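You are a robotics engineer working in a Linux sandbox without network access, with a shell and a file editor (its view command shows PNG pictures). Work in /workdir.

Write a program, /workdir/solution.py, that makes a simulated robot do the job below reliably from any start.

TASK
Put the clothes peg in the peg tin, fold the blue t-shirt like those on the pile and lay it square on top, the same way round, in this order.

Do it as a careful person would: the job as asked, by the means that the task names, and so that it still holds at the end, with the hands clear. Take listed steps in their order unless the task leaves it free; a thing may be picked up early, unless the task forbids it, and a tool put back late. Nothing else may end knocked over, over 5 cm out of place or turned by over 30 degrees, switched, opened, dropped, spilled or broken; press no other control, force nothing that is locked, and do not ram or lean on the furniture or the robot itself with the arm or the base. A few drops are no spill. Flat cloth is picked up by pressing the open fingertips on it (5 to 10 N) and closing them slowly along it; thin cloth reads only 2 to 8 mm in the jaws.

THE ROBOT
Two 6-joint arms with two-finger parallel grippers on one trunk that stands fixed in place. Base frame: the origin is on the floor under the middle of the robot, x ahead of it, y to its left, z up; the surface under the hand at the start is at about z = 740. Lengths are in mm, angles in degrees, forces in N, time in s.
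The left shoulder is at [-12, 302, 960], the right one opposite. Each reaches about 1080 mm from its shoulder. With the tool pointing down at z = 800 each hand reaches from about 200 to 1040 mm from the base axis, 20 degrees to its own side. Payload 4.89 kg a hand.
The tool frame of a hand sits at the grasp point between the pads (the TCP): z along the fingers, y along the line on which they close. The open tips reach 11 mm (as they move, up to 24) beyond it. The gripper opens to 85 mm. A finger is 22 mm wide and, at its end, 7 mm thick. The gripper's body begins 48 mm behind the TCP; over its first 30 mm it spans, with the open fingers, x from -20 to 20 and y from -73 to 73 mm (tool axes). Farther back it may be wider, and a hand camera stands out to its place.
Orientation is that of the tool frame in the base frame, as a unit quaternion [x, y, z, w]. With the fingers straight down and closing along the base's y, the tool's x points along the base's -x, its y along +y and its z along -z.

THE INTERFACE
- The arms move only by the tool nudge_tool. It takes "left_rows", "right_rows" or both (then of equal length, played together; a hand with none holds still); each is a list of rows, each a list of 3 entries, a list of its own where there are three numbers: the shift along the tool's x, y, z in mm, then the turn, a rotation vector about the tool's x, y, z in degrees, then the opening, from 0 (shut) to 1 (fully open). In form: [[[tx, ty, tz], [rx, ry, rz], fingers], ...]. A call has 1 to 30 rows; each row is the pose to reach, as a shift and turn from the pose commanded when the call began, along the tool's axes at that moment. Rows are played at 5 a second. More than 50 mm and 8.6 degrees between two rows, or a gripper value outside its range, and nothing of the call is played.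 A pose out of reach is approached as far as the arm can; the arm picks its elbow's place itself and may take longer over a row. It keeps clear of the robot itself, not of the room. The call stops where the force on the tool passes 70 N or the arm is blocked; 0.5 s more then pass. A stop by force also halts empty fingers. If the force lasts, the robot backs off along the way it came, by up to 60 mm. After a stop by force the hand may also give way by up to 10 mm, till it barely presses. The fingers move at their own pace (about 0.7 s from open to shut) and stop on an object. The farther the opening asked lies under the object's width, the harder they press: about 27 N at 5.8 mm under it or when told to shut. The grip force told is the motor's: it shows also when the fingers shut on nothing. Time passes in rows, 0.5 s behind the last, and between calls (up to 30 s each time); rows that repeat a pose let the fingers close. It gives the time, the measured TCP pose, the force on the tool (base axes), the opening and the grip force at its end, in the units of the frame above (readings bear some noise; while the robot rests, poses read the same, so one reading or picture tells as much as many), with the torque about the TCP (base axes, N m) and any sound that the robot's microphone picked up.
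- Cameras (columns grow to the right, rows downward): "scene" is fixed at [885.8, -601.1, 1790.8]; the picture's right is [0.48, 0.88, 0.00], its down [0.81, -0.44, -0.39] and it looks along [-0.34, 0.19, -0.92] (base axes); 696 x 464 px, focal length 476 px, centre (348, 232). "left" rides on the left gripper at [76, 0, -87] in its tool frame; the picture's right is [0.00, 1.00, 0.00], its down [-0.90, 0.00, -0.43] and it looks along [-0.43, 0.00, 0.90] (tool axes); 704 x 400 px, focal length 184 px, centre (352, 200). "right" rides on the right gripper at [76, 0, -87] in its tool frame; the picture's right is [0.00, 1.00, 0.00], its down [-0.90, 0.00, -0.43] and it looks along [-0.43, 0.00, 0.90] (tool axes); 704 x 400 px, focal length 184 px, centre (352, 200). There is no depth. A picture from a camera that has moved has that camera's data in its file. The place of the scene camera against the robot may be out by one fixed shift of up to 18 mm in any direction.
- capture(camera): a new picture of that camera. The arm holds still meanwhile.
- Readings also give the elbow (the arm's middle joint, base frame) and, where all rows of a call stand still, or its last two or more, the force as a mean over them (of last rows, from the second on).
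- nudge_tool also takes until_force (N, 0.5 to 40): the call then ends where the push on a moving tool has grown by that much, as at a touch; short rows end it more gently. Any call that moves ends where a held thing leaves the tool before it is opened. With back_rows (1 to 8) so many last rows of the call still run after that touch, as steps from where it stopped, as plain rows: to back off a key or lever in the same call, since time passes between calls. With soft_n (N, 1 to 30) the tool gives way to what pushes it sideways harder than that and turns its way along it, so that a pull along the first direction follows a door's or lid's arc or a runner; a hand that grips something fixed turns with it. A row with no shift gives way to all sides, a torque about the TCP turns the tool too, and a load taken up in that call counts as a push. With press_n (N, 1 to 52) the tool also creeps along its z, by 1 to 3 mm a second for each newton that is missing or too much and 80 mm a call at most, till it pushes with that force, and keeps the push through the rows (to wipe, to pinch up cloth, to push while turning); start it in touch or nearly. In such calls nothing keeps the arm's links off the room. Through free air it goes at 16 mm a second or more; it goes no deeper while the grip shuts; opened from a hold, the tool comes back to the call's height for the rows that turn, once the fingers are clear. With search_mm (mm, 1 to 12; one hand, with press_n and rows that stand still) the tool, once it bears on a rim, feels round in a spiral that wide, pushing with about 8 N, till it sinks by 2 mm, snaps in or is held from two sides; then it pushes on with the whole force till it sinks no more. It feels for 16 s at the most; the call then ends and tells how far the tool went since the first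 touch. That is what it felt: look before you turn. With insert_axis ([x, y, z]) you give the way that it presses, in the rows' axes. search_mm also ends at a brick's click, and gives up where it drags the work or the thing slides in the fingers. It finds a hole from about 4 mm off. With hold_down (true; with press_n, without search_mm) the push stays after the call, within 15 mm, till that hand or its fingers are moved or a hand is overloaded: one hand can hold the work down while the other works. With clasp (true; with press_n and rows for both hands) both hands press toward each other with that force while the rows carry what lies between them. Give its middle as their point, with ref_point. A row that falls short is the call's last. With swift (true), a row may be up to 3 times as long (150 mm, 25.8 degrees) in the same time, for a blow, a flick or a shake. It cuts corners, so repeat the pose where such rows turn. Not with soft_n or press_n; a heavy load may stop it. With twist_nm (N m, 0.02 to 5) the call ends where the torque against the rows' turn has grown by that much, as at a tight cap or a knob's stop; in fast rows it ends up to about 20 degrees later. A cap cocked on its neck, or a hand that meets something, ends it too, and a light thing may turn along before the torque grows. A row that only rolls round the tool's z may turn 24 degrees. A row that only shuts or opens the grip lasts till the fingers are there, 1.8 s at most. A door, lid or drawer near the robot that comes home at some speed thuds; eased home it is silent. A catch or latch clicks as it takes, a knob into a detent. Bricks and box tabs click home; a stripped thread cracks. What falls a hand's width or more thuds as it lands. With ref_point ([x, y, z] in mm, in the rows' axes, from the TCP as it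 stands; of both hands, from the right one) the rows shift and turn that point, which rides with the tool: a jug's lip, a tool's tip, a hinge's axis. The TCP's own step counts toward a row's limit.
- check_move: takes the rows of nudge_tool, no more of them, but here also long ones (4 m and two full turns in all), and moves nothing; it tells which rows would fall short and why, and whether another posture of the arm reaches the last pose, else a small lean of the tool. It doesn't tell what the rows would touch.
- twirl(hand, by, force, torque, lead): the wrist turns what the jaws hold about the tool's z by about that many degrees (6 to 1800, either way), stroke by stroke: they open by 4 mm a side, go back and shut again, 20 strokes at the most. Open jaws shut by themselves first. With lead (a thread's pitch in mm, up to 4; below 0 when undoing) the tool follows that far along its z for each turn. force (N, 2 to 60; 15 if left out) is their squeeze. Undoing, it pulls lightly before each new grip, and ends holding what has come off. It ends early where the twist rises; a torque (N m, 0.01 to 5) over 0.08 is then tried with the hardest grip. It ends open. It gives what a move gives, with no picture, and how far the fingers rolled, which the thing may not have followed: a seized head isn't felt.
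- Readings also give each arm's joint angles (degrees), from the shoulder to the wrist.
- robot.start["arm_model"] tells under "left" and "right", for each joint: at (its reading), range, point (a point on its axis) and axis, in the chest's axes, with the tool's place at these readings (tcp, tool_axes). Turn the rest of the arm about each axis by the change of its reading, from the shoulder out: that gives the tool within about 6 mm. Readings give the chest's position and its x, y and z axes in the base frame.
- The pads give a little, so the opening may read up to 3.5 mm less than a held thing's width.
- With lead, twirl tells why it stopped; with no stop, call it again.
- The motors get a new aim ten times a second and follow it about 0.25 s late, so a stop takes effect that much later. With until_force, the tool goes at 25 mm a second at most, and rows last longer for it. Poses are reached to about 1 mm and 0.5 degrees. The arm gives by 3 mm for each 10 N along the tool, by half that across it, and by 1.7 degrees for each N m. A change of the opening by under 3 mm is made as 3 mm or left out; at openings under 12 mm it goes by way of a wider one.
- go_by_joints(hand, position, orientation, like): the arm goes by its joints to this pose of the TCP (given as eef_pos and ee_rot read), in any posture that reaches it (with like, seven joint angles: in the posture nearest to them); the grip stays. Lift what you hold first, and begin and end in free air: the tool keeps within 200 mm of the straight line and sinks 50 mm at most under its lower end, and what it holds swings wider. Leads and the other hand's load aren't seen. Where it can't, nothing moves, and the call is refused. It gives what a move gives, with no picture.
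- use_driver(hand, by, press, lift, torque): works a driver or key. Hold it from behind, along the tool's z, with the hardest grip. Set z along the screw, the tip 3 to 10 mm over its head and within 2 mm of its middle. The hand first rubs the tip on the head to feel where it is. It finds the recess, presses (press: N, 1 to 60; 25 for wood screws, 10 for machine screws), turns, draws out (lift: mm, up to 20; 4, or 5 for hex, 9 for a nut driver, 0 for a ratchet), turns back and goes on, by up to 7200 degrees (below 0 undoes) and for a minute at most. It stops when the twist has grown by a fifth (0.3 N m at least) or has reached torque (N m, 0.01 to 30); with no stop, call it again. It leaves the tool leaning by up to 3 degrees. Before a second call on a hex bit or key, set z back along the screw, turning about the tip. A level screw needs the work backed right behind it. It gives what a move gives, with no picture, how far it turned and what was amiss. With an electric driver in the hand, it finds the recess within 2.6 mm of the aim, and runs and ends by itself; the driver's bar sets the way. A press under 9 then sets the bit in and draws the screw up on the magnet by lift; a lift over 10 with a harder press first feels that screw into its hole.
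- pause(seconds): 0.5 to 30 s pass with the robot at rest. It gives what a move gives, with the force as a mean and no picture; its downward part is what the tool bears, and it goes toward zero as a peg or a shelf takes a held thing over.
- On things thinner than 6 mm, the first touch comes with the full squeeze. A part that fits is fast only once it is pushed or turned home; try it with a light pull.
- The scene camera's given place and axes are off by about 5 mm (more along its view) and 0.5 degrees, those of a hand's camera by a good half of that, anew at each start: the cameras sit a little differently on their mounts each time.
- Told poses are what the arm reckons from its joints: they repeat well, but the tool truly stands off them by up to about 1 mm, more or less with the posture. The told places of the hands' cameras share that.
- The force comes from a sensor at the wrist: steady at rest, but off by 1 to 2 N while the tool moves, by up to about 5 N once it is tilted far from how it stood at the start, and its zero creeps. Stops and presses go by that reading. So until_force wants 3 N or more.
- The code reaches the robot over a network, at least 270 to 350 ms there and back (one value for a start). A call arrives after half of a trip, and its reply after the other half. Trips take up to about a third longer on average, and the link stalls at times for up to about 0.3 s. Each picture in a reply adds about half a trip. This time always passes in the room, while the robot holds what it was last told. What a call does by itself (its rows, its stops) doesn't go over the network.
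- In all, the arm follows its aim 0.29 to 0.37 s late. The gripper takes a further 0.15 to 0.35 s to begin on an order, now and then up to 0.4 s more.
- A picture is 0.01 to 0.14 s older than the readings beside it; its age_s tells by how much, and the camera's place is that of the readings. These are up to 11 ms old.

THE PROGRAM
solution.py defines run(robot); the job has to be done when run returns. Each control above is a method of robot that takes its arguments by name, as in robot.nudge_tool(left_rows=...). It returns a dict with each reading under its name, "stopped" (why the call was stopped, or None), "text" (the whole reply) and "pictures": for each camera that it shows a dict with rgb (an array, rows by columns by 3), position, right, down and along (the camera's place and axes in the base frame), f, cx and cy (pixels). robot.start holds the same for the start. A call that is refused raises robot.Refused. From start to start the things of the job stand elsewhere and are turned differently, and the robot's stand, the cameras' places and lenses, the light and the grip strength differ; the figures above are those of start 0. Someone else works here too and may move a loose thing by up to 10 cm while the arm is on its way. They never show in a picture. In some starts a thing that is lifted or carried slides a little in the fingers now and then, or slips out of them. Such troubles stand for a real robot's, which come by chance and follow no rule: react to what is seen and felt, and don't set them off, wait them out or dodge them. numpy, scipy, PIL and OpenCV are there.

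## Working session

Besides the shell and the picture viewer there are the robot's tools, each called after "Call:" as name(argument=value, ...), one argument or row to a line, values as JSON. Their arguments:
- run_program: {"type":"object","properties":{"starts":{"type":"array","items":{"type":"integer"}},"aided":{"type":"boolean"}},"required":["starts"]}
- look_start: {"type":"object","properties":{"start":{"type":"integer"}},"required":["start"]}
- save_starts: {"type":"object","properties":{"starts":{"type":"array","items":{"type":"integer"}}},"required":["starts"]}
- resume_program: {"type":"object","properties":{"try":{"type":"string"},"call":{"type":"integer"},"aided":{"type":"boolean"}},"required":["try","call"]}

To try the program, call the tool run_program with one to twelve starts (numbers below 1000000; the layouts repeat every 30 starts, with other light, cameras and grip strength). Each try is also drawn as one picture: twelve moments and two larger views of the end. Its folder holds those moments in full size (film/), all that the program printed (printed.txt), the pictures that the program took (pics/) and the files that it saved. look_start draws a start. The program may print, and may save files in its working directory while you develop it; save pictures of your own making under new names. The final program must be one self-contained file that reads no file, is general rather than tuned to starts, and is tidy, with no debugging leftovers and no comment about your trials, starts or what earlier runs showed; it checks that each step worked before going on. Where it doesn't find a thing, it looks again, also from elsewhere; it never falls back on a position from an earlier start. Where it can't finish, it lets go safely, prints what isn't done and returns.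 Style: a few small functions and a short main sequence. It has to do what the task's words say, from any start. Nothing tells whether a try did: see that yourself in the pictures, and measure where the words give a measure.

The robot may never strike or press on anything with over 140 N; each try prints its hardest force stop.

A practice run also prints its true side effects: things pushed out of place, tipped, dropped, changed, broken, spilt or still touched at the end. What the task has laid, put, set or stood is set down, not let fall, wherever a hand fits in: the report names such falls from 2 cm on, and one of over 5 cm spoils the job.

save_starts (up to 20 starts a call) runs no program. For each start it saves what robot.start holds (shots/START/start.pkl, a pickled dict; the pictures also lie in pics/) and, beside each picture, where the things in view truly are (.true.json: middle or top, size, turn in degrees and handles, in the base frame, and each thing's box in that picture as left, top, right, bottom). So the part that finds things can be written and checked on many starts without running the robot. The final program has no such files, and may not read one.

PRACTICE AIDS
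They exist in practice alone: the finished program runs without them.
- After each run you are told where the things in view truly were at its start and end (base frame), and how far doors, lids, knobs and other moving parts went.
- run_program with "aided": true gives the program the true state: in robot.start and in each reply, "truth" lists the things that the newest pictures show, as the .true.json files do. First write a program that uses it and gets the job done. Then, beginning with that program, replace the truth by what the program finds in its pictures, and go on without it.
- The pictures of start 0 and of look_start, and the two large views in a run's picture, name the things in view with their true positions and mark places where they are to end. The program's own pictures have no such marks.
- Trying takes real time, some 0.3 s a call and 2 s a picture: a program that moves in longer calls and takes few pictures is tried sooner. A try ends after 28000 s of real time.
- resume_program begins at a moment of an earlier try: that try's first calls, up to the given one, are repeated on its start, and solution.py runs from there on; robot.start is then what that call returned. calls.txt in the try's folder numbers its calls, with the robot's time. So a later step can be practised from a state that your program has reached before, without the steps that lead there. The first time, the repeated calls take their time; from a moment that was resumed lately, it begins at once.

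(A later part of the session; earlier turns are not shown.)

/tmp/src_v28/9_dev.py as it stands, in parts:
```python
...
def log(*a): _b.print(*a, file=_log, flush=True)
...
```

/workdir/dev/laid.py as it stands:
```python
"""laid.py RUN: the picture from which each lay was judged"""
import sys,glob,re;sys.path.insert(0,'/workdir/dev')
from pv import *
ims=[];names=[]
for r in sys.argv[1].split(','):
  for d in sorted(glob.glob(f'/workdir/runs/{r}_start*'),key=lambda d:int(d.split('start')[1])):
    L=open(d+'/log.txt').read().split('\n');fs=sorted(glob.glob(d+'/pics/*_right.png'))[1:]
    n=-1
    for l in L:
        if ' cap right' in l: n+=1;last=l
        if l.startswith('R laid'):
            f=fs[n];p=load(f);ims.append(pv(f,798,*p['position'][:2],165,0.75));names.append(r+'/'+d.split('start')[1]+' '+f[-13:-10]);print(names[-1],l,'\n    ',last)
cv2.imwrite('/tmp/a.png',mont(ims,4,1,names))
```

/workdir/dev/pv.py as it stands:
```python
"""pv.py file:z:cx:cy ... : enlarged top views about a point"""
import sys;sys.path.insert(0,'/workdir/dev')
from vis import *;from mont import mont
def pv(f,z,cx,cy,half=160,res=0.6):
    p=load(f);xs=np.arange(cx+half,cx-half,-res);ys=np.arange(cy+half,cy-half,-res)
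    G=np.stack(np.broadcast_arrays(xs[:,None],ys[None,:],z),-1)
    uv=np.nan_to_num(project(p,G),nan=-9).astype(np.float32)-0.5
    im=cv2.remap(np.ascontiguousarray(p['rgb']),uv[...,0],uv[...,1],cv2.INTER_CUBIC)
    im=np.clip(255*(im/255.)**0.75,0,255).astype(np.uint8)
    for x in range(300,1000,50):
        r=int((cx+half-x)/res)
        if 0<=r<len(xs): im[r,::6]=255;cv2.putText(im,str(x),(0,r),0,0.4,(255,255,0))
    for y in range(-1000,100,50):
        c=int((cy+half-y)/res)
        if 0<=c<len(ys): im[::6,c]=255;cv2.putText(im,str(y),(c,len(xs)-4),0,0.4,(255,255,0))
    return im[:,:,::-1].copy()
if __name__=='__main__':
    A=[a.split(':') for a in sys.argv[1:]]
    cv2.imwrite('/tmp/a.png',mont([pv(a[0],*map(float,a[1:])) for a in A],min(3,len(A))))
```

Call:
run_program(
  starts=[37,38,39,40,41,42,43,44,45,46,47,48],
  aided=true,
)

```text
start 37: the program ran to its end; ended at 335 s after 105 calls; force stops 0; side effects: none; picture: runs/036_start37/film.png
truly, at the start (base frame, mm): clothes peg middle [528.0, -119.0, 748.0], turned -97.0 degrees; peg tin middle [718.0, -787.0, 765.0], turned -105.0 degrees; blue t-shirt middle [561.0, -371.0, 772.0], its own corners (two of the hem, then the upper outer ends) [[482.0, -375.0, 741.0], [554.0, -367.0, 741.0], [610.0, -469.0, 741.0], [506.0, -294.0, 741.0]], the middle of its top edge [645.0, -394.0, 745.0], 20% lying open; coffee jug middle [827.0, 200.0, 975.0], turned 0.0 degrees; radio tuning knob middle [949.0, 141.0, 956.0], turned to 0.0 degrees (shut 0.0, open 270.0); folded t-shirt middle [498.0, -811.0, 771.0], turned -88.0 degrees; folded t-shirt middle [502.0, -810.0, 750.0], turned -89.0 degrees; tablet dish middle [690.0, 395.0, 910.0], turned 180.0 degrees
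truly, at the end (base frame, mm): clothes peg middle [721.0, -787.0, 752.0], turned 179.0 degrees; peg tin middle [718.0, -787.0, 765.0], turned -105.0 degrees; blue t-shirt middle [485.0, -799.0, 795.0], its own corners (two of the hem, then the upper outer ends) [[573.0, -741.0, 793.0], [581.0, -841.0, 783.0], [526.0, -744.0, 804.0], [515.0, -836.0, 790.0]], the middle of its top edge [597.0, -782.0, 783.0], 27% lying open; folded t-shirt middle [500.0, -806.0, 771.0], turned -86.0 degrees; folded t-shirt middle [506.0, -797.0, 750.0], turned -85.0 degrees; coffee jug middle [827.0, 200.0, 975.0], turned 0.0 degrees; tablet dish middle [690.0, 395.0, 910.0], turned 180.0 degrees
truly, parts that move: radio tuning knob turns from 0 (shut) to 270 (open) degrees: 0 at the start, 0 to 0 on the way, 0 at the end; radio volume knob turns from 0 (shut) to 270 (open) degrees: 0 at the start, 0 to 0 on the way, 0 at the end
Done.

start 38: the program ran to its end; ended at 511 s after 161 calls; force stops 0; side effects: none; picture: runs/036_start38/film.png
truly, at the start (base frame, mm): clothes peg middle [549.0, -53.0, 748.0], turned -94.0 degrees; peg tin middle [714.0, -788.0, 765.0], turned -82.0 degrees; blue t-shirt middle [561.0, -371.0, 772.0], its own corners (two of the hem, then the upper outer ends) [[482.0, -375.0, 741.0], [554.0, -367.0, 741.0], [610.0, -469.0, 741.0], [506.0, -294.0, 741.0]], the middle of its top edge [645.0, -394.0, 745.0], 20% lying open; coffee jug middle [827.0, 200.0, 975.0], turned 0.0 degrees; folded t-shirt middle [498.0, -801.0, 771.0], turned -93.0 degrees; folded t-shirt middle [500.0, -803.0, 750.0], turned -94.0 degrees; radio tuning knob middle [949.0, 141.0, 956.0], turned to 0.0 degrees (shut 0.0, open 270.0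)
truly, at the end (base frame, mm): clothes peg middle [712.0, -789.0, 752.0], turned -180.0 degrees; peg tin middle [714.0, -788.0, 765.0], turned -82.0 degrees; blue t-shirt middle [475.0, -790.0, 795.0], its own corners (two of the hem, then the upper outer ends) [[582.0, -757.0, 792.0], [567.0, -828.0, 788.0], [525.0, -730.0, 802.0], [497.0, -842.0, 792.0]], the middle of its top edge [591.0, -779.0, 789.0], 26% lying open; folded t-shirt middle [498.0, -798.0, 771.0], turned -93.0 degrees; folded t-shirt middle [501.0, -797.0, 750.0], turned -92.0 degrees; coffee jug middle [827.0, 200.0, 975.0], turned 0.0 degrees; tablet dish middle [690.0, 395.0, 910.0], turned 180.0 degrees
truly, parts that move: radio tuning knob turns from 0 (shut) to 270 (open) degrees: 0 at the start, 0 to 0 on the way, 0 at the end; radio volume knob turns from 0 (shut) to 270 (open) degrees: 0 at the start, 0 to 0 on the way, 0 at the end
Setback: the peg was missed
Done.

start 39: the program ran to its end; ended at 894 s after 278 calls; force stops 0; side effects: none; picture: runs/036_start39/film.png
truly, at the start (base frame, mm): clothes peg middle [538.0, -91.0, 748.0], turned -68.0 degrees; peg tin middle [702.0, -794.0, 765.0], turned -86.0 degrees; blue t-shirt middle [561.0, -371.0, 772.0], its own corners (two of the hem, then the upper outer ends) [[482.0, -375.0, 741.0], [554.0, -367.0, 741.0], [610.0, -469.0, 741.0], [506.0, -294.0, 741.0]], the middle of its top edge [645.0, -394.0, 745.0], 20% lying open; coffee jug middle [827.0, 200.0, 975.0], turned 0.0 degrees; folded t-shirt middle [485.0, -788.0, 771.0], turned -90.0 degrees; folded t-shirt middle [487.0, -787.0, 750.0], turned -91.0 degrees; radio tuning knob middle [949.0, 141.0, 956.0], turned to 0.0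 degrees (shut 0.0, open 270.0); radio volume knob middle [949.0, 188.0, 956.0], turned to 0.0 degrees (shut 0.0, open 270.0)
truly, at the end (base frame, mm): clothes peg middle [703.0, -789.0, 752.0], turned 1.0 degrees; peg tin middle [702.0, -793.0, 765.0], turned -86.0 degrees; blue t-shirt middle [473.0, -771.0, 798.0], its own corners (two of the hem, then the upper outer ends) [[563.0, -692.0, 785.0], [549.0, -803.0, 789.0], [506.0, -743.0, 810.0], [493.0, -721.0, 807.0]], the middle of its top edge [582.0, -775.0, 784.0], 25% lying open; folded t-shirt middle [496.0, -775.0, 771.0], turned -91.0 degrees; folded t-shirt middle [498.0, -777.0, 750.0], turned -91.0 degrees; coffee jug middle [827.0, 200.0, 975.0], turned 0.0 degrees; tablet dish middle [690.0, 395.0, 910.0], turned 180.0 degrees
truly, parts that move: radio tuning knob turns from 0 (shut) to 270 (open) degrees: 0 at the start, 0 to 0 on the way, 0 at the end; radio volume knob turns from 0 (shut) to 270 (open) degrees: 0 at the start, 0 to 0 on the way, 0 at the end
Setback: stopped in row 19 (right hand): the held thing left the tool; the commanded pose is now the measured one
Setback: the shirt does not lie neatly on the pile
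Done.

start 40: the program ran to its end; ended at 465 s after 139 calls; force stops 0; side effects: none; picture: runs/036_start40/film.png
truly, at the start (base frame, mm): clothes peg middle [549.0, -59.0, 748.0], turned -88.0 degrees; peg tin middle [713.0, -731.0, 765.0], turned -85.0 degrees; blue t-shirt middle [555.0, -389.0, 772.0], its own corners (two of the hem, then the upper outer ends) [[634.0, -385.0, 741.0], [562.0, -393.0, 741.0], [506.0, -291.0, 741.0], [610.0, -466.0, 741.0]], the middle of its top edge [471.0, -366.0, 745.0], 21% lying open; folded t-shirt middle [500.0, -795.0, 771.0], turned -87.0 degrees; coffee jug middle [827.0, 200.0, 975.0], turned 0.0 degrees; folded t-shirt middle [505.0, -792.0, 750.0], turned -88.0 degrees; radio tuning knob middle [949.0, 141.0, 956.0], turned to 0.0 degrees (shut 0.0, open 270.0)
truly, at the end (base frame, mm): clothes peg middle [713.0, -730.0, 752.0], turned 1.0 degrees; peg tin middle [713.0, -731.0, 765.0], turned -85.0 degrees; blue t-shirt middle [492.0, -788.0, 795.0], its own corners (two of the hem, then the upper outer ends) [[599.0, -701.0, 797.0], [600.0, -808.0, 793.0], [532.0, -738.0, 806.0], [494.0, -825.0, 796.0]], the middle of its top edge [596.0, -785.0, 789.0], 26% lying open; folded t-shirt middle [509.0, -787.0, 771.0], turned -85.0 degrees; folded t-shirt middle [513.0, -782.0, 750.0], turned -86.0 degrees; coffee jug middle [827.0, 200.0, 975.0], turned 0.0 degrees; tablet dish middle [690.0, 395.0, 910.0], turned 180.0 degrees
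truly, parts that move: radio tuning knob turns from 0 (shut) to 270 (open) degrees: 0 at the start, 0 to 0 on the way, 0 at the end; radio volume knob turns from 0 (shut) to 270 (open) degrees: 0 at the start, 0 to 0 on the way, 0 at the end
Done.

start 41: the program ran to its end; ended at 428 s after 131 calls; force stops 0; side effects: none; picture: runs/036_start41/film.png
truly, at the start (base frame, mm): clothes peg middle [539.0, -86.0, 748.0], turned -108.0 degrees; peg tin middle [707.0, -812.0, 765.0], turned -81.0 degrees; blue t-shirt middle [561.0, -371.0, 772.0], its own corners (two of the hem, then the upper outer ends) [[482.0, -375.0, 741.0], [554.0, -367.0, 741.0], [610.0, -469.0, 741.0], [506.0, -294.0, 741.0]], the middle of its top edge [645.0, -394.0, 745.0], 20% lying open; folded t-shirt middle [493.0, -788.0, 771.0], turned -94.0 degrees; folded t-shirt middle [495.0, -791.0, 750.0], turned -96.0 degrees
truly, at the end (base frame, mm): clothes peg middle [708.0, -812.0, 752.0], turned 180.0 degrees; peg tin middle [707.0, -812.0, 765.0], turned -81.0 degrees; blue t-shirt middle [477.0, -776.0, 798.0], its own corners (two of the hem, then the upper outer ends) [[538.0, -714.0, 793.0], [561.0, -821.0, 783.0], [529.0, -713.0, 803.0], [496.0, -815.0, 802.0]], the middle of its top edge [596.0, -773.0, 783.0], 25% lying open; folded t-shirt middle [491.0, -782.0, 771.0], turned -95.0 degrees; folded t-shirt middle [496.0, -785.0, 750.0], turned -95.0 degrees; coffee jug middle [827.0, 200.0, 975.0], turned 0.0 degrees; tablet dish middle [690.0, 395.0, 910.0], turned 180.0 degrees
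truly, parts that move: radio volume knob turns from 0 (shut) to 270 (open) degrees: 0 at the start, 0 to 0 on the way, 0 at the end; radio tuning knob turns from 0 (shut) to 270 (open) degrees: 0 at the start, 0 to 0 on the way, 0 at the end
Done.

start 42: the program ran to its end; ended at 550 s after 180 calls; force stops 0; side effects: none; picture: runs/036_start42/film.png
truly, at the start (base frame, mm): clothes peg middle [530.0, -91.0, 748.0], turned -84.0 degrees; peg tin middle [719.0, -793.0, 765.0], turned -106.0 degrees; blue t-shirt middle [557.0, -367.0, 774.0], its own corners (two of the hem, then the upper outer ends) [[565.0, -323.0, 741.0], [585.0, -374.0, 742.0], [568.0, -483.0, 741.0], [500.0, -327.0, 741.0]], the middle of its top edge [557.0, -396.0, 796.0], 18% lying open; folded t-shirt middle [496.0, -818.0, 771.0], turned -85.0 degrees; folded t-shirt middle [501.0, -814.0, 750.0], turned -86.0 degrees
truly, at the end (base frame, mm): clothes peg middle [720.0, -795.0, 752.0], turned -1.0 degrees; peg tin middle [719.0, -793.0, 765.0], turned -106.0 degrees; blue t-shirt middle [524.0, -242.0, 747.0], its own corners (two of the hem, then the upper outer ends) [[576.0, -483.0, 749.0], [495.0, -444.0, 755.0], [569.0, -124.0, 749.0], [726.0, -170.0, 742.0]], the middle of its top edge [509.0, -44.0, 742.0], 65% lying open
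truly, parts that move: radio tuning knob turns from 0 (shut) to 270 (open) degrees: 0 at the start, 0 to 0 on the way, 0 at the end; radio volume knob turns from 0 (shut) to 270 (open) degrees: 0 at the start, 0 to 0 on the way, 0 at the end
Setback: the shirt does not lie neatly on the pile
Setback: the first side is not folded straight
Setback: dev time cap
Setback: dev time cap
Setback: dev time cap
Setback: dev time cap
Setback: dev time cap
Not done: the t-shirt does not lie neatly folded on the pile.

start 43: the program ran to its end; ended at 384 s after 118 calls; force stops 0; side effects: none; picture: runs/036_start43/film.png
truly, at the start (base frame, mm): clothes peg middle [526.0, -74.0, 748.0], turned -64.0 degrees; peg tin middle [718.0, -757.0, 765.0], turned -97.0 degrees; blue t-shirt middle [557.0, -367.0, 774.0], its own corners (two of the hem, then the upper outer ends) [[565.0, -323.0, 741.0], [585.0, -374.0, 742.0], [568.0, -483.0, 741.0], [500.0, -327.0, 741.0]], the middle of its top edge [557.0, -396.0, 796.0], 18% lying open; folded t-shirt middle [509.0, -836.0, 771.0], turned -89.0 degrees; folded t-shirt middle [512.0, -835.0, 750.0], turned -90.0 degrees
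truly, at the end (base frame, mm): clothes peg middle [718.0, -758.0, 752.0], turned -2.0 degrees; peg tin middle [718.0, -757.0, 765.0], turned -97.0 degrees; blue t-shirt middle [508.0, -824.0, 797.0], its own corners (two of the hem, then the upper outer ends) [[598.0, -790.0, 788.0], [584.0, -869.0, 790.0], [561.0, -775.0, 807.0], [515.0, -855.0, 799.0]], the middle of its top edge [629.0, -822.0, 783.0], 26% lying open; folded t-shirt middle [526.0, -827.0, 771.0], turned -89.0 degrees; folded t-shirt middle [529.0, -827.0, 750.0], turned -89.0 degrees; coffee jug middle [827.0, 200.0, 975.0], turned 0.0 degrees; tablet dish middle [690.0, 395.0, 910.0], turned 180.0 degrees
truly, parts that move: radio tuning knob turns from 0 (shut) to 270 (open) degrees: 0 at the start, 0 to 0 on the way, 0 at the end; radio volume knob turns from 0 (shut) to 270 (open) degrees: 0 at the start, 0 to 0 on the way, 0 at the end
Setback: stopped in row 9 (left hand): the held thing left the tool; the commanded pose is now the measured one
Done.

start 44: the program ran to its end; ended at 474 s after 158 calls; force stops 0; side effects: none; picture: runs/036_start44/film.png
truly, at the start (base frame, mm): clothes peg middle [551.0, -54.0, 748.0], turned -80.0 degrees; peg tin middle [712.0, -771.0, 765.0], turned -96.0 degrees; blue t-shirt middle [558.0, -393.0, 774.0], its own corners (two of the hem, then the upper outer ends) [[551.0, -437.0, 741.0], [531.0, -386.0, 742.0], [548.0, -278.0, 741.0], [616.0, -433.0, 741.0]], the middle of its top edge [559.0, -364.0, 796.0], 18% lying open; coffee jug middle [827.0, 200.0, 975.0], turned 0.0 degrees; folded t-shirt middle [487.0, -800.0, 771.0], turned -93.0 degrees; folded t-shirt middle [489.0, -802.0, 750.0], turned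 -94.0 degrees; radio tuning knob middle [949.0, 141.0, 956.0], turned to 0.0 degrees (shut 0.0, open 270.0)
truly, at the end (base frame, mm): clothes peg middle [713.0, -771.0, 752.0], turned 2.0 degrees; peg tin middle [712.0, -771.0, 765.0], turned -96.0 degrees; blue t-shirt middle [514.0, -113.0, 753.0], its own corners (two of the hem, then the upper outer ends) [[552.0, 5.0, 767.0], [503.0, -16.0, 754.0], [575.0, -84.0, 747.0], [495.0, -113.0, 752.0]], the middle of its top edge [526.0, -16.0, 742.0], 26% lying open
truly, parts that move: radio tuning knob turns from 0 (shut) to 270 (open) degrees: 0 at the start, 0 to 0 on the way, 0 at the end; radio volume knob turns from 0 (shut) to 270 (open) degrees: 0 at the start, 0 to 0 on the way, 0 at the end
Setback: stopped in row 7 (left hand): the held thing left the tool; the commanded pose is now the measured one
Setback: the pile is not to be seen
Setback: dev time cap
Setback: dev time cap
Setback: dev time cap
Setback: dev time cap
Setback: dev time cap
Not done: the t-shirt does not lie neatly folded on the pile.

start 45: the program ran to its end; ended at 631 s after 196 calls; force stops 0; side effects: none; picture: runs/036_start45/film.png
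truly, at the start (base frame, mm): clothes peg middle [556.0, -124.0, 748.0], turned -99.0 degrees; peg tin middle [720.0, -758.0, 765.0], turned -93.0 degrees; blue t-shirt middle [561.0, -371.0, 772.0], its own corners (two of the hem, then the upper outer ends) [[482.0, -375.0, 741.0], [554.0, -367.0, 741.0], [610.0, -469.0, 741.0], [506.0, -294.0, 741.0]], the middle of its top edge [645.0, -394.0, 745.0], 20% lying open; folded t-shirt middle [502.0, -775.0, 771.0], turned -93.0 degrees; folded t-shirt middle [504.0, -778.0, 750.0], turned -94.0 degrees
truly, at the end (base frame, mm): clothes peg middle [720.0, -753.0, 752.0], turned 177.0 degrees; peg tin middle [720.0, -756.0, 765.0], turned -93.0 degrees; blue t-shirt middle [475.0, -762.0, 797.0], its own corners (two of the hem, then the upper outer ends) [[581.0, -682.0, 788.0], [562.0, -795.0, 783.0], [535.0, -713.0, 810.0], [481.0, -812.0, 797.0]], the middle of its top edge [587.0, -783.0, 783.0], 26% lying open; folded t-shirt middle [495.0, -771.0, 771.0], turned -95.0 degrees; folded t-shirt middle [501.0, -770.0, 750.0], turned -94.0 degrees; coffee jug middle [827.0, 200.0, 975.0], turned 0.0 degrees; tablet dish middle [690.0, 395.0, 910.0], turned 180.0 degrees
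truly, parts that move: radio tuning knob turns from 0 (shut) to 270 (open) degrees: 0 at the start, 0 to 0 on the way, 0 at the end; radio volume knob turns from 0 (shut) to 270 (open) degrees: 0 at the start, 0 to 0 on the way, 0 at the end
Setback: the shirt does not lie neatly on the pile
Done.

start 46: the program ran to its end; ended at 357 s after 129 calls; force stops 0; side effects: none; picture: runs/036_start46/film.png
truly, at the start (base frame, mm): clothes peg middle [541.0, -74.0, 748.0], turned -98.0 degrees; peg tin middle [698.0, -735.0, 765.0], turned -77.0 degrees; blue t-shirt middle [559.0, -393.0, 774.0], its own corners (two of the hem, then the upper outer ends) [[551.0, -437.0, 741.0], [531.0, -386.0, 742.0], [548.0, -277.0, 741.0], [616.0, -433.0, 741.0]], the middle of its top edge [559.0, -364.0, 796.0], 18% lying open; coffee jug middle [827.0, 200.0, 975.0], turned 0.0 degrees; folded t-shirt middle [489.0, -809.0, 771.0], turned -91.0 degrees; folded t-shirt middle [491.0, -809.0, 750.0], turned -92.0 degrees; radio tuning knob middle [949.0, 141.0, 956.0], turned to 0.0 degrees (shut 0.0, open 270.0); radio volume knob middle [949.0, 188.0, 956.0], turned to 0.0 degrees (shut 0.0, open 270.0)
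truly, at the end (base frame, mm): clothes peg middle [699.0, -733.0, 752.0], turned 180.0 degrees; peg tin middle [698.0, -735.0, 765.0], turned -77.0 degrees; blue t-shirt middle [487.0, -793.0, 796.0], its own corners (two of the hem, then the upper outer ends) [[591.0, -712.0, 788.0], [574.0, -838.0, 794.0], [537.0, -749.0, 800.0], [520.0, -823.0, 794.0]], the middle of its top edge [596.0, -785.0, 785.0], 27% lying open; folded t-shirt middle [501.0, -803.0, 750.0], turned -93.0 degrees; coffee jug middle [827.0, 200.0, 975.0], turned 0.0 degrees; tablet dish middle [690.0, 395.0, 910.0], turned 180.0 degrees
truly, parts that move: radio tuning knob turns from 0 (shut) to 270 (open) degrees: 0 at the start, 0 to 0 on the way, 0 at the end; radio volume knob turns from 0 (shut) to 270 (open) degrees: 0 at the start, 0 to 0 on the way, 0 at the end
Setback: the peg was missed
Setback: stopped in row 14 (right hand): the held thing left the tool; the commanded pose is now the measured one
Done.

start 47: the program ran to its end; ended at 355 s after 114 calls; force stops 0; side effects: none; picture: runs/036_start47/film.png
truly, at the start (base frame, mm): clothes peg middle [530.0, -88.0, 748.0], turned -103.0 degrees; peg tin middle [708.0, -759.0, 765.0], turned -86.0 degrees; blue t-shirt middle [559.0, -393.0, 774.0], its own corners (two of the hem, then the upper outer ends) [[551.0, -437.0, 741.0], [531.0, -386.0, 742.0], [548.0, -277.0, 741.0], [616.0, -433.0, 741.0]], the middle of its top edge [559.0, -364.0, 796.0], 18% lying open; coffee jug middle [827.0, 200.0, 975.0], turned 0.0 degrees; folded t-shirt middle [506.0, -827.0, 771.0], turned -90.0 degrees; tablet dish middle [690.0, 395.0, 910.0], turned 180.0 degrees; folded t-shirt middle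 [508.0, -826.0, 750.0], turned -91.0 degrees
truly, at the end (base frame, mm): clothes peg middle [709.0, -760.0, 752.0], turned -180.0 degrees; peg tin middle [708.0, -759.0, 765.0], turned -86.0 degrees; blue t-shirt middle [486.0, -819.0, 796.0], its own corners (two of the hem, then the upper outer ends) [[575.0, -754.0, 794.0], [575.0, -861.0, 786.0], [526.0, -779.0, 807.0], [489.0, -827.0, 801.0]], the middle of its top edge [599.0, -799.0, 783.0], 27% lying open; folded t-shirt middle [507.0, -821.0, 771.0], turned -88.0 degrees; folded t-shirt middle [514.0, -818.0, 750.0], turned -88.0 degrees; coffee jug middle [827.0, 200.0, 975.0], turned 0.0 degrees; tablet dish middle [690.0, 395.0, 910.0], turned 180.0 degrees
truly, parts that move: radio tuning knob turns from 0 (shut) to 270 (open) degrees: 0 at the start, 0 to 0 on the way, 0 at the end; radio volume knob turns from 0 (shut) to 270 (open) degrees: 0 at the start, 0 to 0 on the way, 0 at the end
Done.

start 48: the program ran to its end; ended at 474 s after 167 calls; force stops 0; side effects: none; picture: runs/036_start48/film.png
truly, at the start (base frame, mm): clothes peg middle [522.0, -123.0, 748.0], turned -88.0 degrees; peg tin middle [722.0, -735.0, 765.0], turned -85.0 degrees; blue t-shirt middle [559.0, -393.0, 774.0], its own corners (two of the hem, then the upper outer ends) [[551.0, -437.0, 741.0], [531.0, -386.0, 742.0], [548.0, -277.0, 741.0], [616.0, -433.0, 741.0]], the middle of its top edge [559.0, -364.0, 796.0], 18% lying open; folded t-shirt middle [502.0, -776.0, 771.0], turned -92.0 degrees; folded t-shirt middle [504.0, -778.0, 750.0], turned -93.0 degrees
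truly, at the end (base frame, mm): clothes peg middle [708.0, -641.0, 752.0], turned 0.0 degrees; peg tin middle [705.0, -640.0, 765.0], turned -85.0 degrees; blue t-shirt middle [488.0, -755.0, 797.0], its own corners (two of the hem, then the upper outer ends) [[584.0, -685.0, 789.0], [576.0, -800.0, 788.0], [547.0, -691.0, 811.0], [500.0, -804.0, 802.0]], the middle of its top edge [596.0, -751.0, 783.0], 24% lying open
truly, parts that move: radio tuning knob turns from 0 (shut) to 270 (open) degrees: 0 at the start, 0 to 0 on the way, 0 at the end; radio volume knob turns from 0 (shut) to 270 (open) degrees: 0 at the start, 0 to 0 on the way, 0 at the end
Setback: stopped in row 4 (right hand): the held thing left the tool; the commanded pose is now the measured one
Setback: stopped in row 8 (left hand): the held thing left the tool; the commanded pose is now the measured one
Setback: the shirt does not lie neatly on the pile
Setback: dev time cap
Setback: dev time cap
Setback: dev time cap
Setback: dev time cap
Setback: dev time cap
Not done: the t-shirt does not lie neatly folded on the pile.
```

```bash
cd /workdir; cp -r src /tmp/src_v36; cat > dev/flow.sh <<'E'
#!/bin/bash
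for d in $(ls -d /workdir/runs/$1_start* | sort -t t -k3 -n); do echo "${d##*start}: $(grep -E '^(R |PRINT)' $d/log.txt | grep -v 'dev time' | awk '{ if ($1=="PRINT") printf "!%s_%s_%s ", $2,$4,$6; else if ($2=="set") printf "SET%s ", $4; else if ($2!="state" && $2!="sleeve") printf "%s ", $2 }')"; done
E
chmod +x dev/flow.sh; dev/flow.sh 036; python dev/laid.py 036 | cut -c1-260 | grep -v '^ '
```

```text
37: SET10.0, shake hold hold first strip packet laid back laid !Done.__ 
38: !Setback:_peg_missed SET10.0, shake hold hold shake shake hold first strip packet laid back laid !Done.__ 
39: !Setback:_in_19 SET10.0, shake hold hold first strip packet laid !Setback:_shirt_not SET15.0, back shake shake hold hold hold shake hold hold first strip packet laid back laid !Done.__ 
40: SET15.0, shake shake shake hold hold first strip packet laid back laid !Done.__ 
41: SET15.0, shake shake hold hold hold first strip packet laid back laid !Done.__ 
42: SET10.0, shake hold hold first strip packet laid !Setback:_shirt_not SET15.0, back shake hold hold first !Setback:_first_is !Not_the_does 
43: SET15.0, shake !Setback:_in_9 SET15.0, shake hold first strip packet laid back laid !Done.__ 
44: SET15.0, shake !Setback:_in_7 SET15.0, shake shake shake hold hold first strip packet !Setback:_pile_not !Not_the_does 
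45: SET15.0, shake hold hold first strip packet laid !Setback:_shirt_not SET10.0, back shake hold first strip packet laid back laid !Done.__ 
46: !Setback:_peg_missed !Setback:_in_14 SET10.0, shake hold first strip packet laid back laid !Done.__ 
47: SET15.0, shake hold hold hold first strip packet laid back laid !Done.__ 
48: !Setback:_in_4 SET10.0, shake !Setback:_in_8 SET10.0, shake shake hold first strip packet laid back laid !Setback:_shirt_not !Not_the_does 
036/37 127 R laid [7.0, -8.0, -5.0, 6.0] [185.0, 183.0, 179.0, 175.0, 173.0, 165.0, 165.0] 3.0 1.32 10.0 3.0 [-7.0, 9.0] 
036/37 136 R laid [7.0, -8.0, -4.0, 5.0] [185.0, 183.0, 179.0, 175.0, 173.0, 165.0, 165.0] 3.0 2.0 9.0 4.0 [-6.0, 9.0] 
036/38 191 R laid [5.0, -11.0, -13.0, 10.0] [182.0, 180.0, 176.0, 172.0, 168.0, 166.0, 164.0] 2.0 1.3 -2.0 2.0 [8.0, -1.0] 
036/38 200 R laid [1.0, -8.0, -13.0, 9.0] [178.0, 176.0, 174.0, 172.0, 168.0, 166.0, 164.0] 2.0 0.29 -5.0 2.0 [7.0, -1.0] 
036/39 143 R laid [4.0, -11.0, -26.0, 12.0] [175.0, 177.0, 175.0, 175.0, 173.0, 173.0, 56.0] 68.0 -14.0 -4.0 1.0 [-12.0, -6.0] 
036/39 319 R laid [-2.0, -3.0, -12.0, 10.0] [182.0, 180.0, 170.0, 170.0, 168.0, 170.0, 172.0] 3.0 -2.0 15.0 -1.0 [-14.0, 6.0] 
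036/39 327 R laid [0.0, -1.0, -12.0, 11.0] [182.0, 178.0, 172.0, 170.0, 170.0, 170.0, 174.0] 4.0 -3.0 14.0 -2.0 [-14.0, 6.0] 
036/40 168 R laid [3.0, 4.0, -12.0, -3.0] [192.0, 184.0, 178.0, 174.0, 170.0, 168.0] 4.0 -1.28 8.0 0.5 [-11.0, -2.0] 
036/40 177 R laid [3.0, 1.0, -12.0, -4.0] [190.0, 184.0, 178.0, 172.0, 170.0, 167.0] 4.0 -0.84 8.0 1.0 [-10.0, -3.0] 
036/41 158 R laid [-1.0, -13.0, 1.0, 2.0] [170.0, 172.0, 168.0, 166.0, 162.0, 160.0, 160.0] 2.0 3.0 11.0 4.0 [-7.0, 17.0] 
036/41 167 R laid [-1.0, -14.0, 3.0, 1.0] [168.0, 170.0, 168.0, 164.0, 162.0, 160.0, 158.0] 1.46 3.0 11.0 4.0 [-8.0, 17.0] 
036/42 127 R laid [4.0, -2.0, -13.0, 2.0] [188.0, 184.0, 180.0, 176.0, 172.0, 170.0, 58.0] 76.0 -9.0 0.34 2.0 [-13.0, 5.0] 
036/43 143 R laid [-2.0, -1.0, -4.0, 4.0] [183.0, 181.0, 179.0, 176.0, 170.0, 169.0, 174.0] 5.0 -0.58 2.0 2.0 [-6.0, 9.0] 
036/43 152 R laid [-3.0, -2.0, 1.0, 4.0] [182.0, 182.0, 178.0, 176.0, 174.0, 172.0, 172.0] 3.0 0.14 2.0 3.0 [-6.0, 9.0] 
036/45 130 R laid [-3.0, 4.0, -24.0, 8.0] [176.0, 175.0, 173.0, 169.0, 164.0, 162.0] 102.0 -14.0 15.0 -15.0 [-16.0, -22.0] 
036/45 231 R laid [5.0, -2.0, -12.0, 10.0] [191.0, 183.0, 179.0, 173.0, 171.0, 169.0, 169.0] 4.0 -4.0 10.0 -2.0 [-7.0, 4.0] 
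036/45 240 R laid [8.0, -5.0, -12.0, 9.0] [189.0, 182.0, 178.0, 172.0, 170.0, 168.0, 166.0] 4.0 -3.0 10.0 -2.0 [-6.0, 4.0] 
036/46 153 R laid [15.0, -5.0, -8.0, 5.0] [197.0, 195.0, 191.0, 187.0, 181.0, 175.0, 172.0] 3.0 3.0 13.0 2.0 [-3.0, 9.0] 
036/46 162 R laid [10.0, -3.0, -4.0, 4.0] [194.0, 192.0, 190.0, 186.0, 182.0, 174.0, 170.0] 3.0 2.0 9.0 2.0 [-4.0, 9.0] 
036/47 139 R laid [6.0, 0.0, -14.0, 8.0] [191.0, 190.0, 185.0, 182.0, 176.0, 169.0, 168.0] 2.0 3.0 17.0 3.0 [-16.0, 11.0] 
036/47 148 R laid [4.0, -1.0, -14.0, 7.0] [187.0, 189.0, 185.0, 179.0, 173.0, 169.0, 167.0] 3.0 2.0 17.0 2.0 [-17.0, 11.0] 
036/48 182 R laid [2.0, -13.0, -20.0, 13.0] [174.0, 172.0, 170.0, 168.0, 166.0, 166.0, 162.0] 2.0 -1.24 4.0 1.0 [0.17, 0.15] 
036/48 191 R laid [3.0, -13.0, -21.0, 7.0] [179.0, 175.0, 171.0, 167.0, 165.0, 167.0, 45.0] 75.0 -15.0 -14.0 0.5 [0.11, -1.14] 
```

View /tmp/a.png

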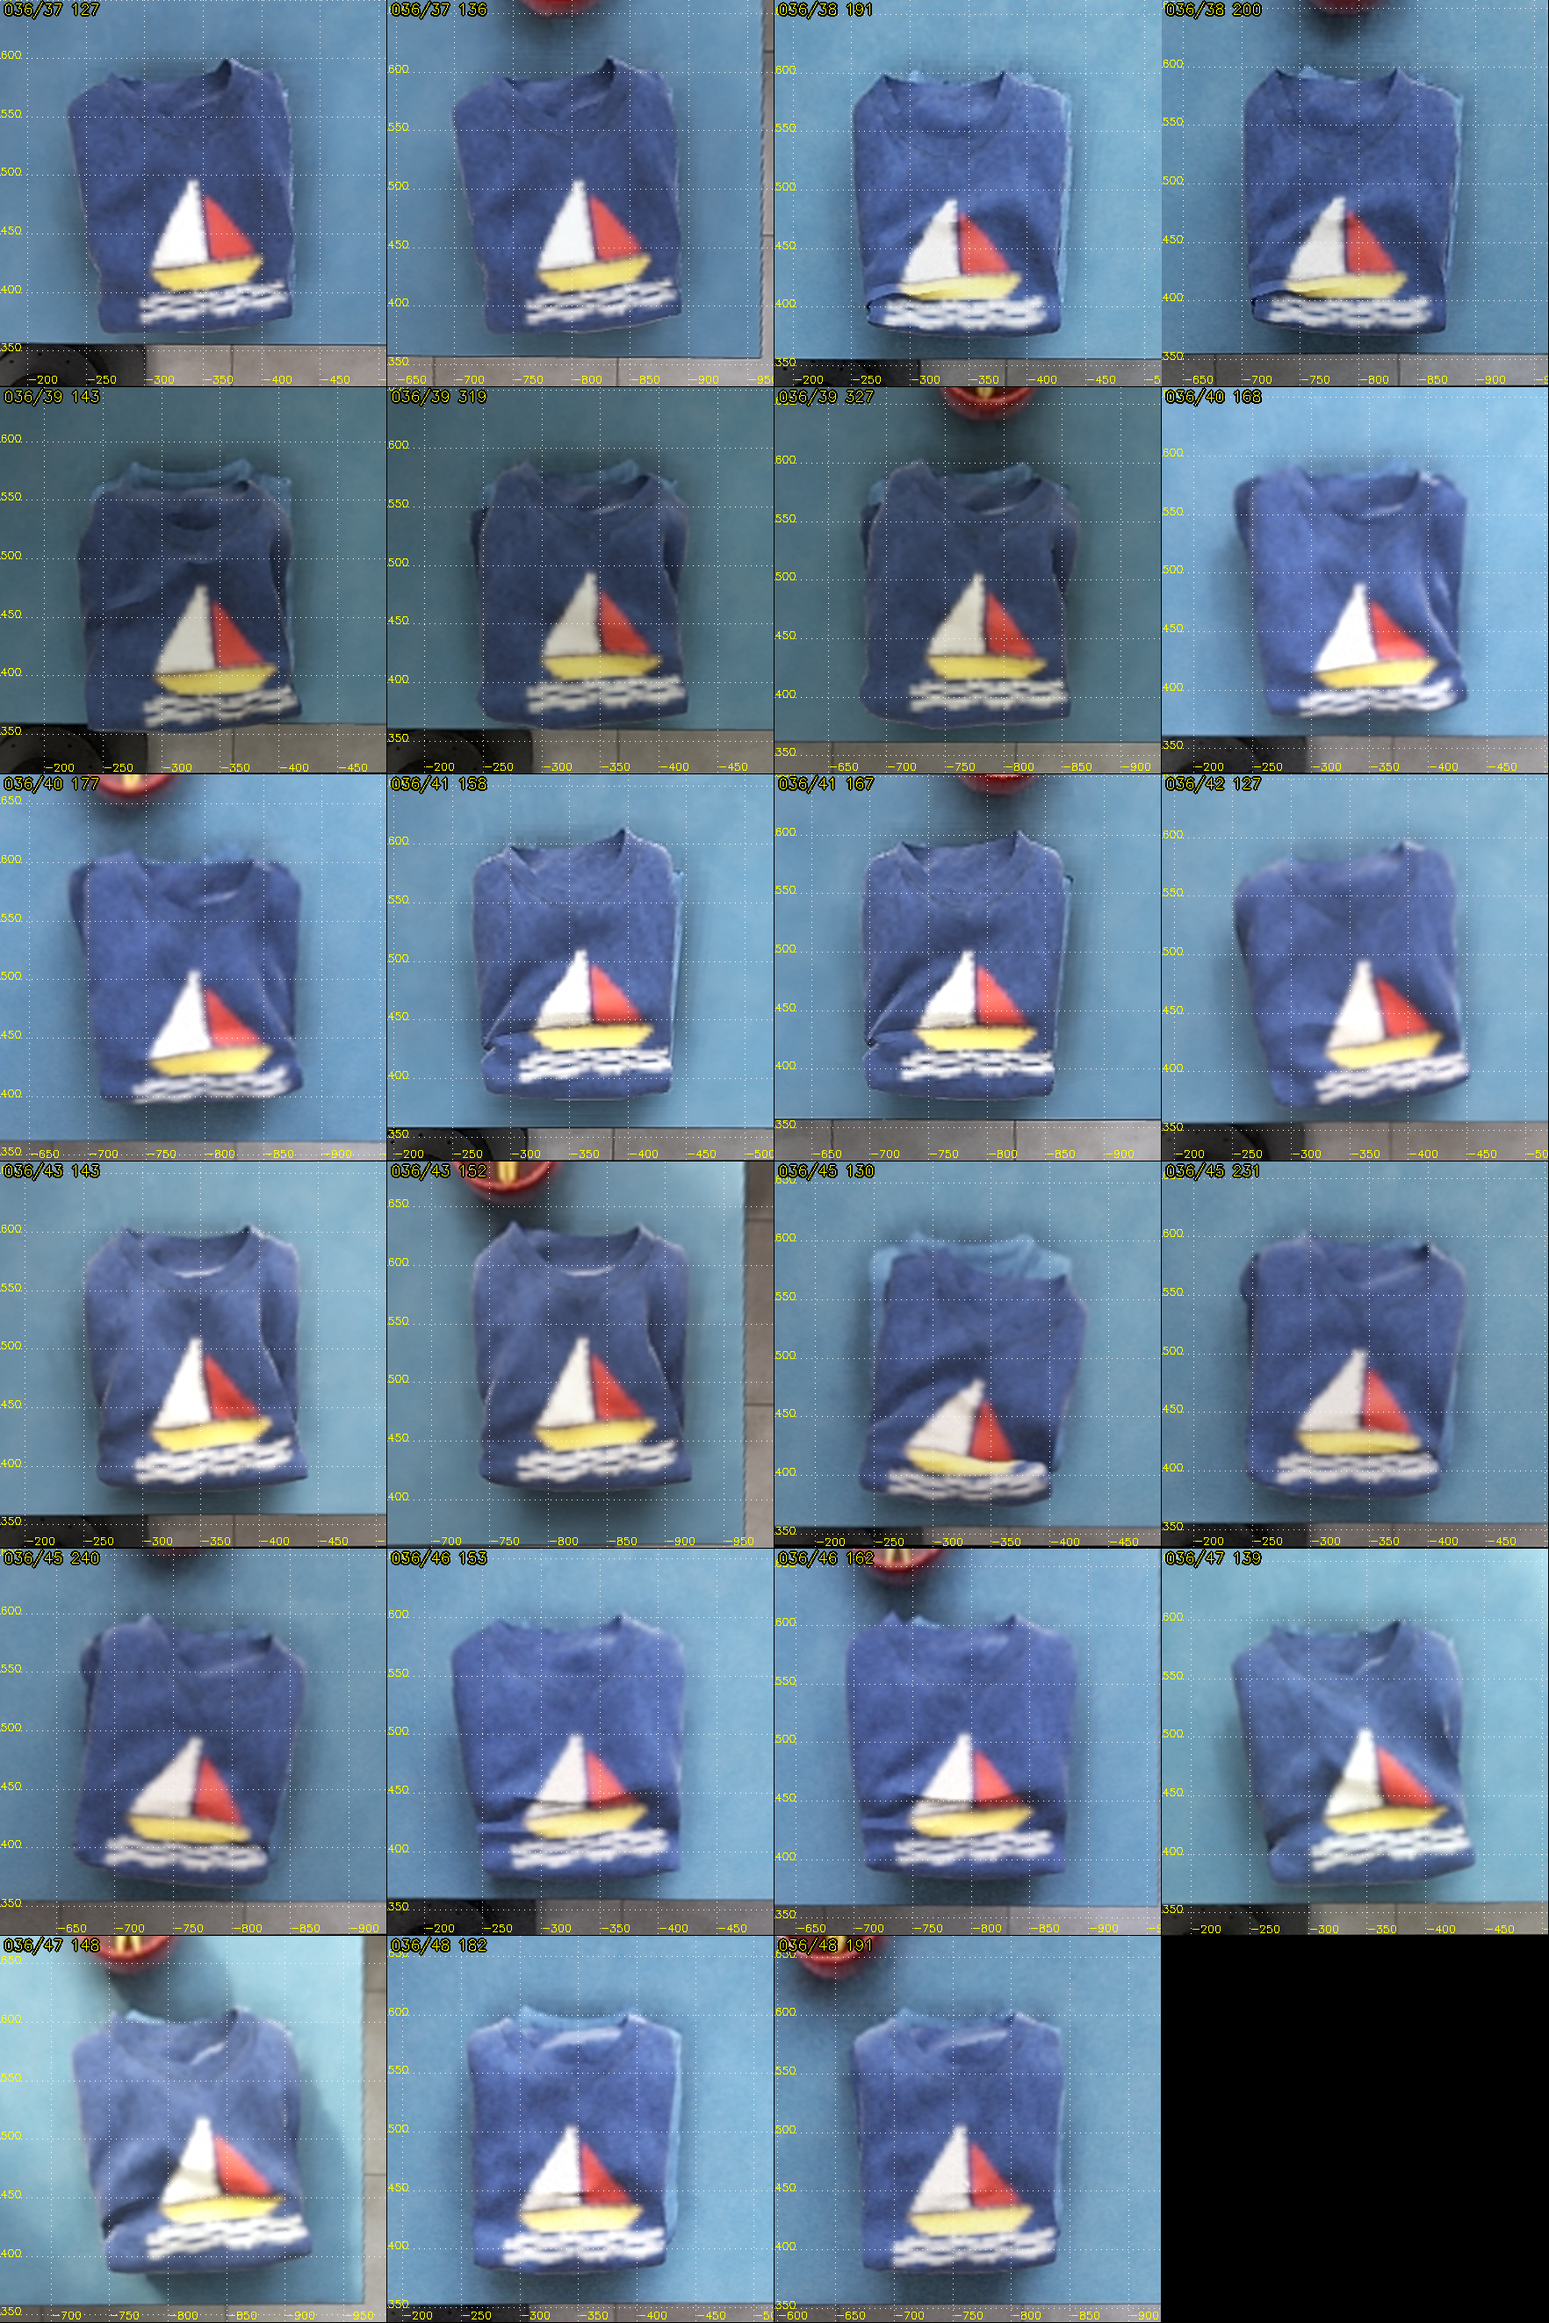

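```bash
cd /workdir; grep -A22 "R packet" runs/036_start44/log.txt | cut -c1-170; ls runs/036_start44/pics/*right.png | tail -8; python - <<'E'
import cv2,glob,numpy as np
fs=sorted(glob.glob('/workdir/runs/036_start44/pics/*right.png'))[-6:]
ims=[cv2.imread(f) for f in fs]
cv2.imwrite('/tmp/a.png',np.vstack([np.hstack(ims[i:i+2]) for i in (0,2,4)]))
E
```

```text
R packet 223.0 [191.0, 185.0, 187.0, 187.0, 185.0, 181.0, 180.0] -94.0
#135 [2604 t=433] overview<search l [421, 130, 1129, 0, 0, 0] F[0, 0, 1] g85.2/0 r [620, -280, 1214, 0, 0, 0] F[0, 0, 0] g85.2/0 gap315/262 
#136 cap right [[552, 5, 767], [503, -16, 754], [575, -84, 747], [495, -113, 752]] [526.0, -16.0, 742.0] 0.26 781.0
#137 [2607 t=436] look_down_on<search r [578, -600, 1151, 0, 0, 0] F[1, 0, 0] g85.2/0 gap534/262 
#138 cap right (487, -800, -93) [[552, 5, 767], [503, -16, 754], [575, -84, 747], [495, -113, 752]] [526.0, -16.0, 742.0] 0.26 781.0
#139 [2610 t=439] look_down_on<measure r [525, -795, 1040, 0, 0, 0] F[1, 0, 0] g85.2/0 gap578/262 
#140 cap right (487, -800, -93) (489, -802, -94) [[552, 5, 767], [503, -16, 754], [575, -84, 747], [495, -113, 752]] [526.0, -16.0, 742.0] 0.26 781.0
#141 [2615 t=444] overview<measure l [420, 130, 1130, 0, 0, 0] F[0, 0, 0] g85.2/0 r [624, -281, 1212, 0, 0, 0] F[0, 0, 0] g85.2/0 gap315/262 
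#142 cap right [[552, 5, 767], [503, -16, 754], [575, -84, 747], [495, -113, 752]] [526.0, -16.0, 742.0] 0.26 781.0
PRINT Setback: the pile is not to be seen
#143 [2619 t=446] let_go<set_down l [420, 130, 1130, 0, 0, 0] F[0, 0, 0] g51.1/0 r [624, -281, 1212, 0, 0, 0] F[1, 0, 0] g51.1/0 gap316/262 
#144 [2623 t=448] let_go<set_down l [420, 130, 1300, 0, 0, 0] F[1, 0, 0] g51.1/0 r [624, -281, 1383, 0, 7, 2] F[1, 0, -1] g51.1/0 gap314/353 
PRINT Setback: dev time cap
#145 [2625 t=450] let_go<set_down l [421, 130, 1300, 0, 0, 0] F[1, 0, 0] g51.1/0 r [624, -281, 1382, 0, 7, 2] F[1, 0, -1] g51.1/0 gap313/353 
#146 [2628 t=452] let_go<set_down l [420, 130, 1470, 0, 11, -9] F[0, 1, 1] g51.1/0 r [623, -281, 1553, 0, 40, 10] F[1, 1, -1] g51.1/0 gap341/459 
PRINT Setback: dev time cap
#147 [2630 t=454] let_go<set_down l [420, 130, 1470, 0, 11, -9] F[1, 1, 0] g51.1/0 r [624, -281, 1552, 0, 40, 10] F[1, 1, -1] g51.1/0 gap341/459 
#148 [2632 t=456] let_go<set_down l [420, 130, 1575, 0, 28, -23] F[0, 1, 0] g51.1/0 r [624, -281, 1650, 0, 51, 12] F[0, 1, -1] g51.1/0 gap356/540 
#149 [2635 t=458] persist<run l [420, 130, 1575, 0, 28, -23] F[0, 1, 0] g85.2/0 r [623, -282, 1650, 0, 51, 13] F[0, 1, -1] g85.2/0 gap356/540 
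PRINT Setback: dev time cap
#150 [2637 t=460] let_go<set_down l [420, 130, 1575, 0, 28, -23] F[0, 2, 0] g51.1/0 r [623, -282, 1650, 0, 51, 13] F[0, 1, -1] g51.1/0 gap356/540 
#151 [2639 t=462] let_go<set_down l [420, 130, 1602, 0, 33, -27] F[0, 1, 1] g51.1/0 r [623, -282, 1672, -1, 55, 14] F[0, 1, -1] g51.1/0 gap361/562 
#152 [2641 t=464] persist<run l [420, 130, 1602, 0, 33, -27] F[0, 1, 1] g85.2/0 r [623, -282, 1672, 0, 55, 14] F[1, 2, 0] g85.2/0 gap361/562 
runs/036_start44/pics/143_right.png
runs/036_start44/pics/154_right.png
runs/036_start44/pics/162_right.png
runs/036_start44/pics/170_right.png
runs/036_start44/pics/172_right.png
runs/036_start44/pics/174_right.png
runs/036_start44/pics/176_right.png
runs/036_start44/pics/179_right.png
```

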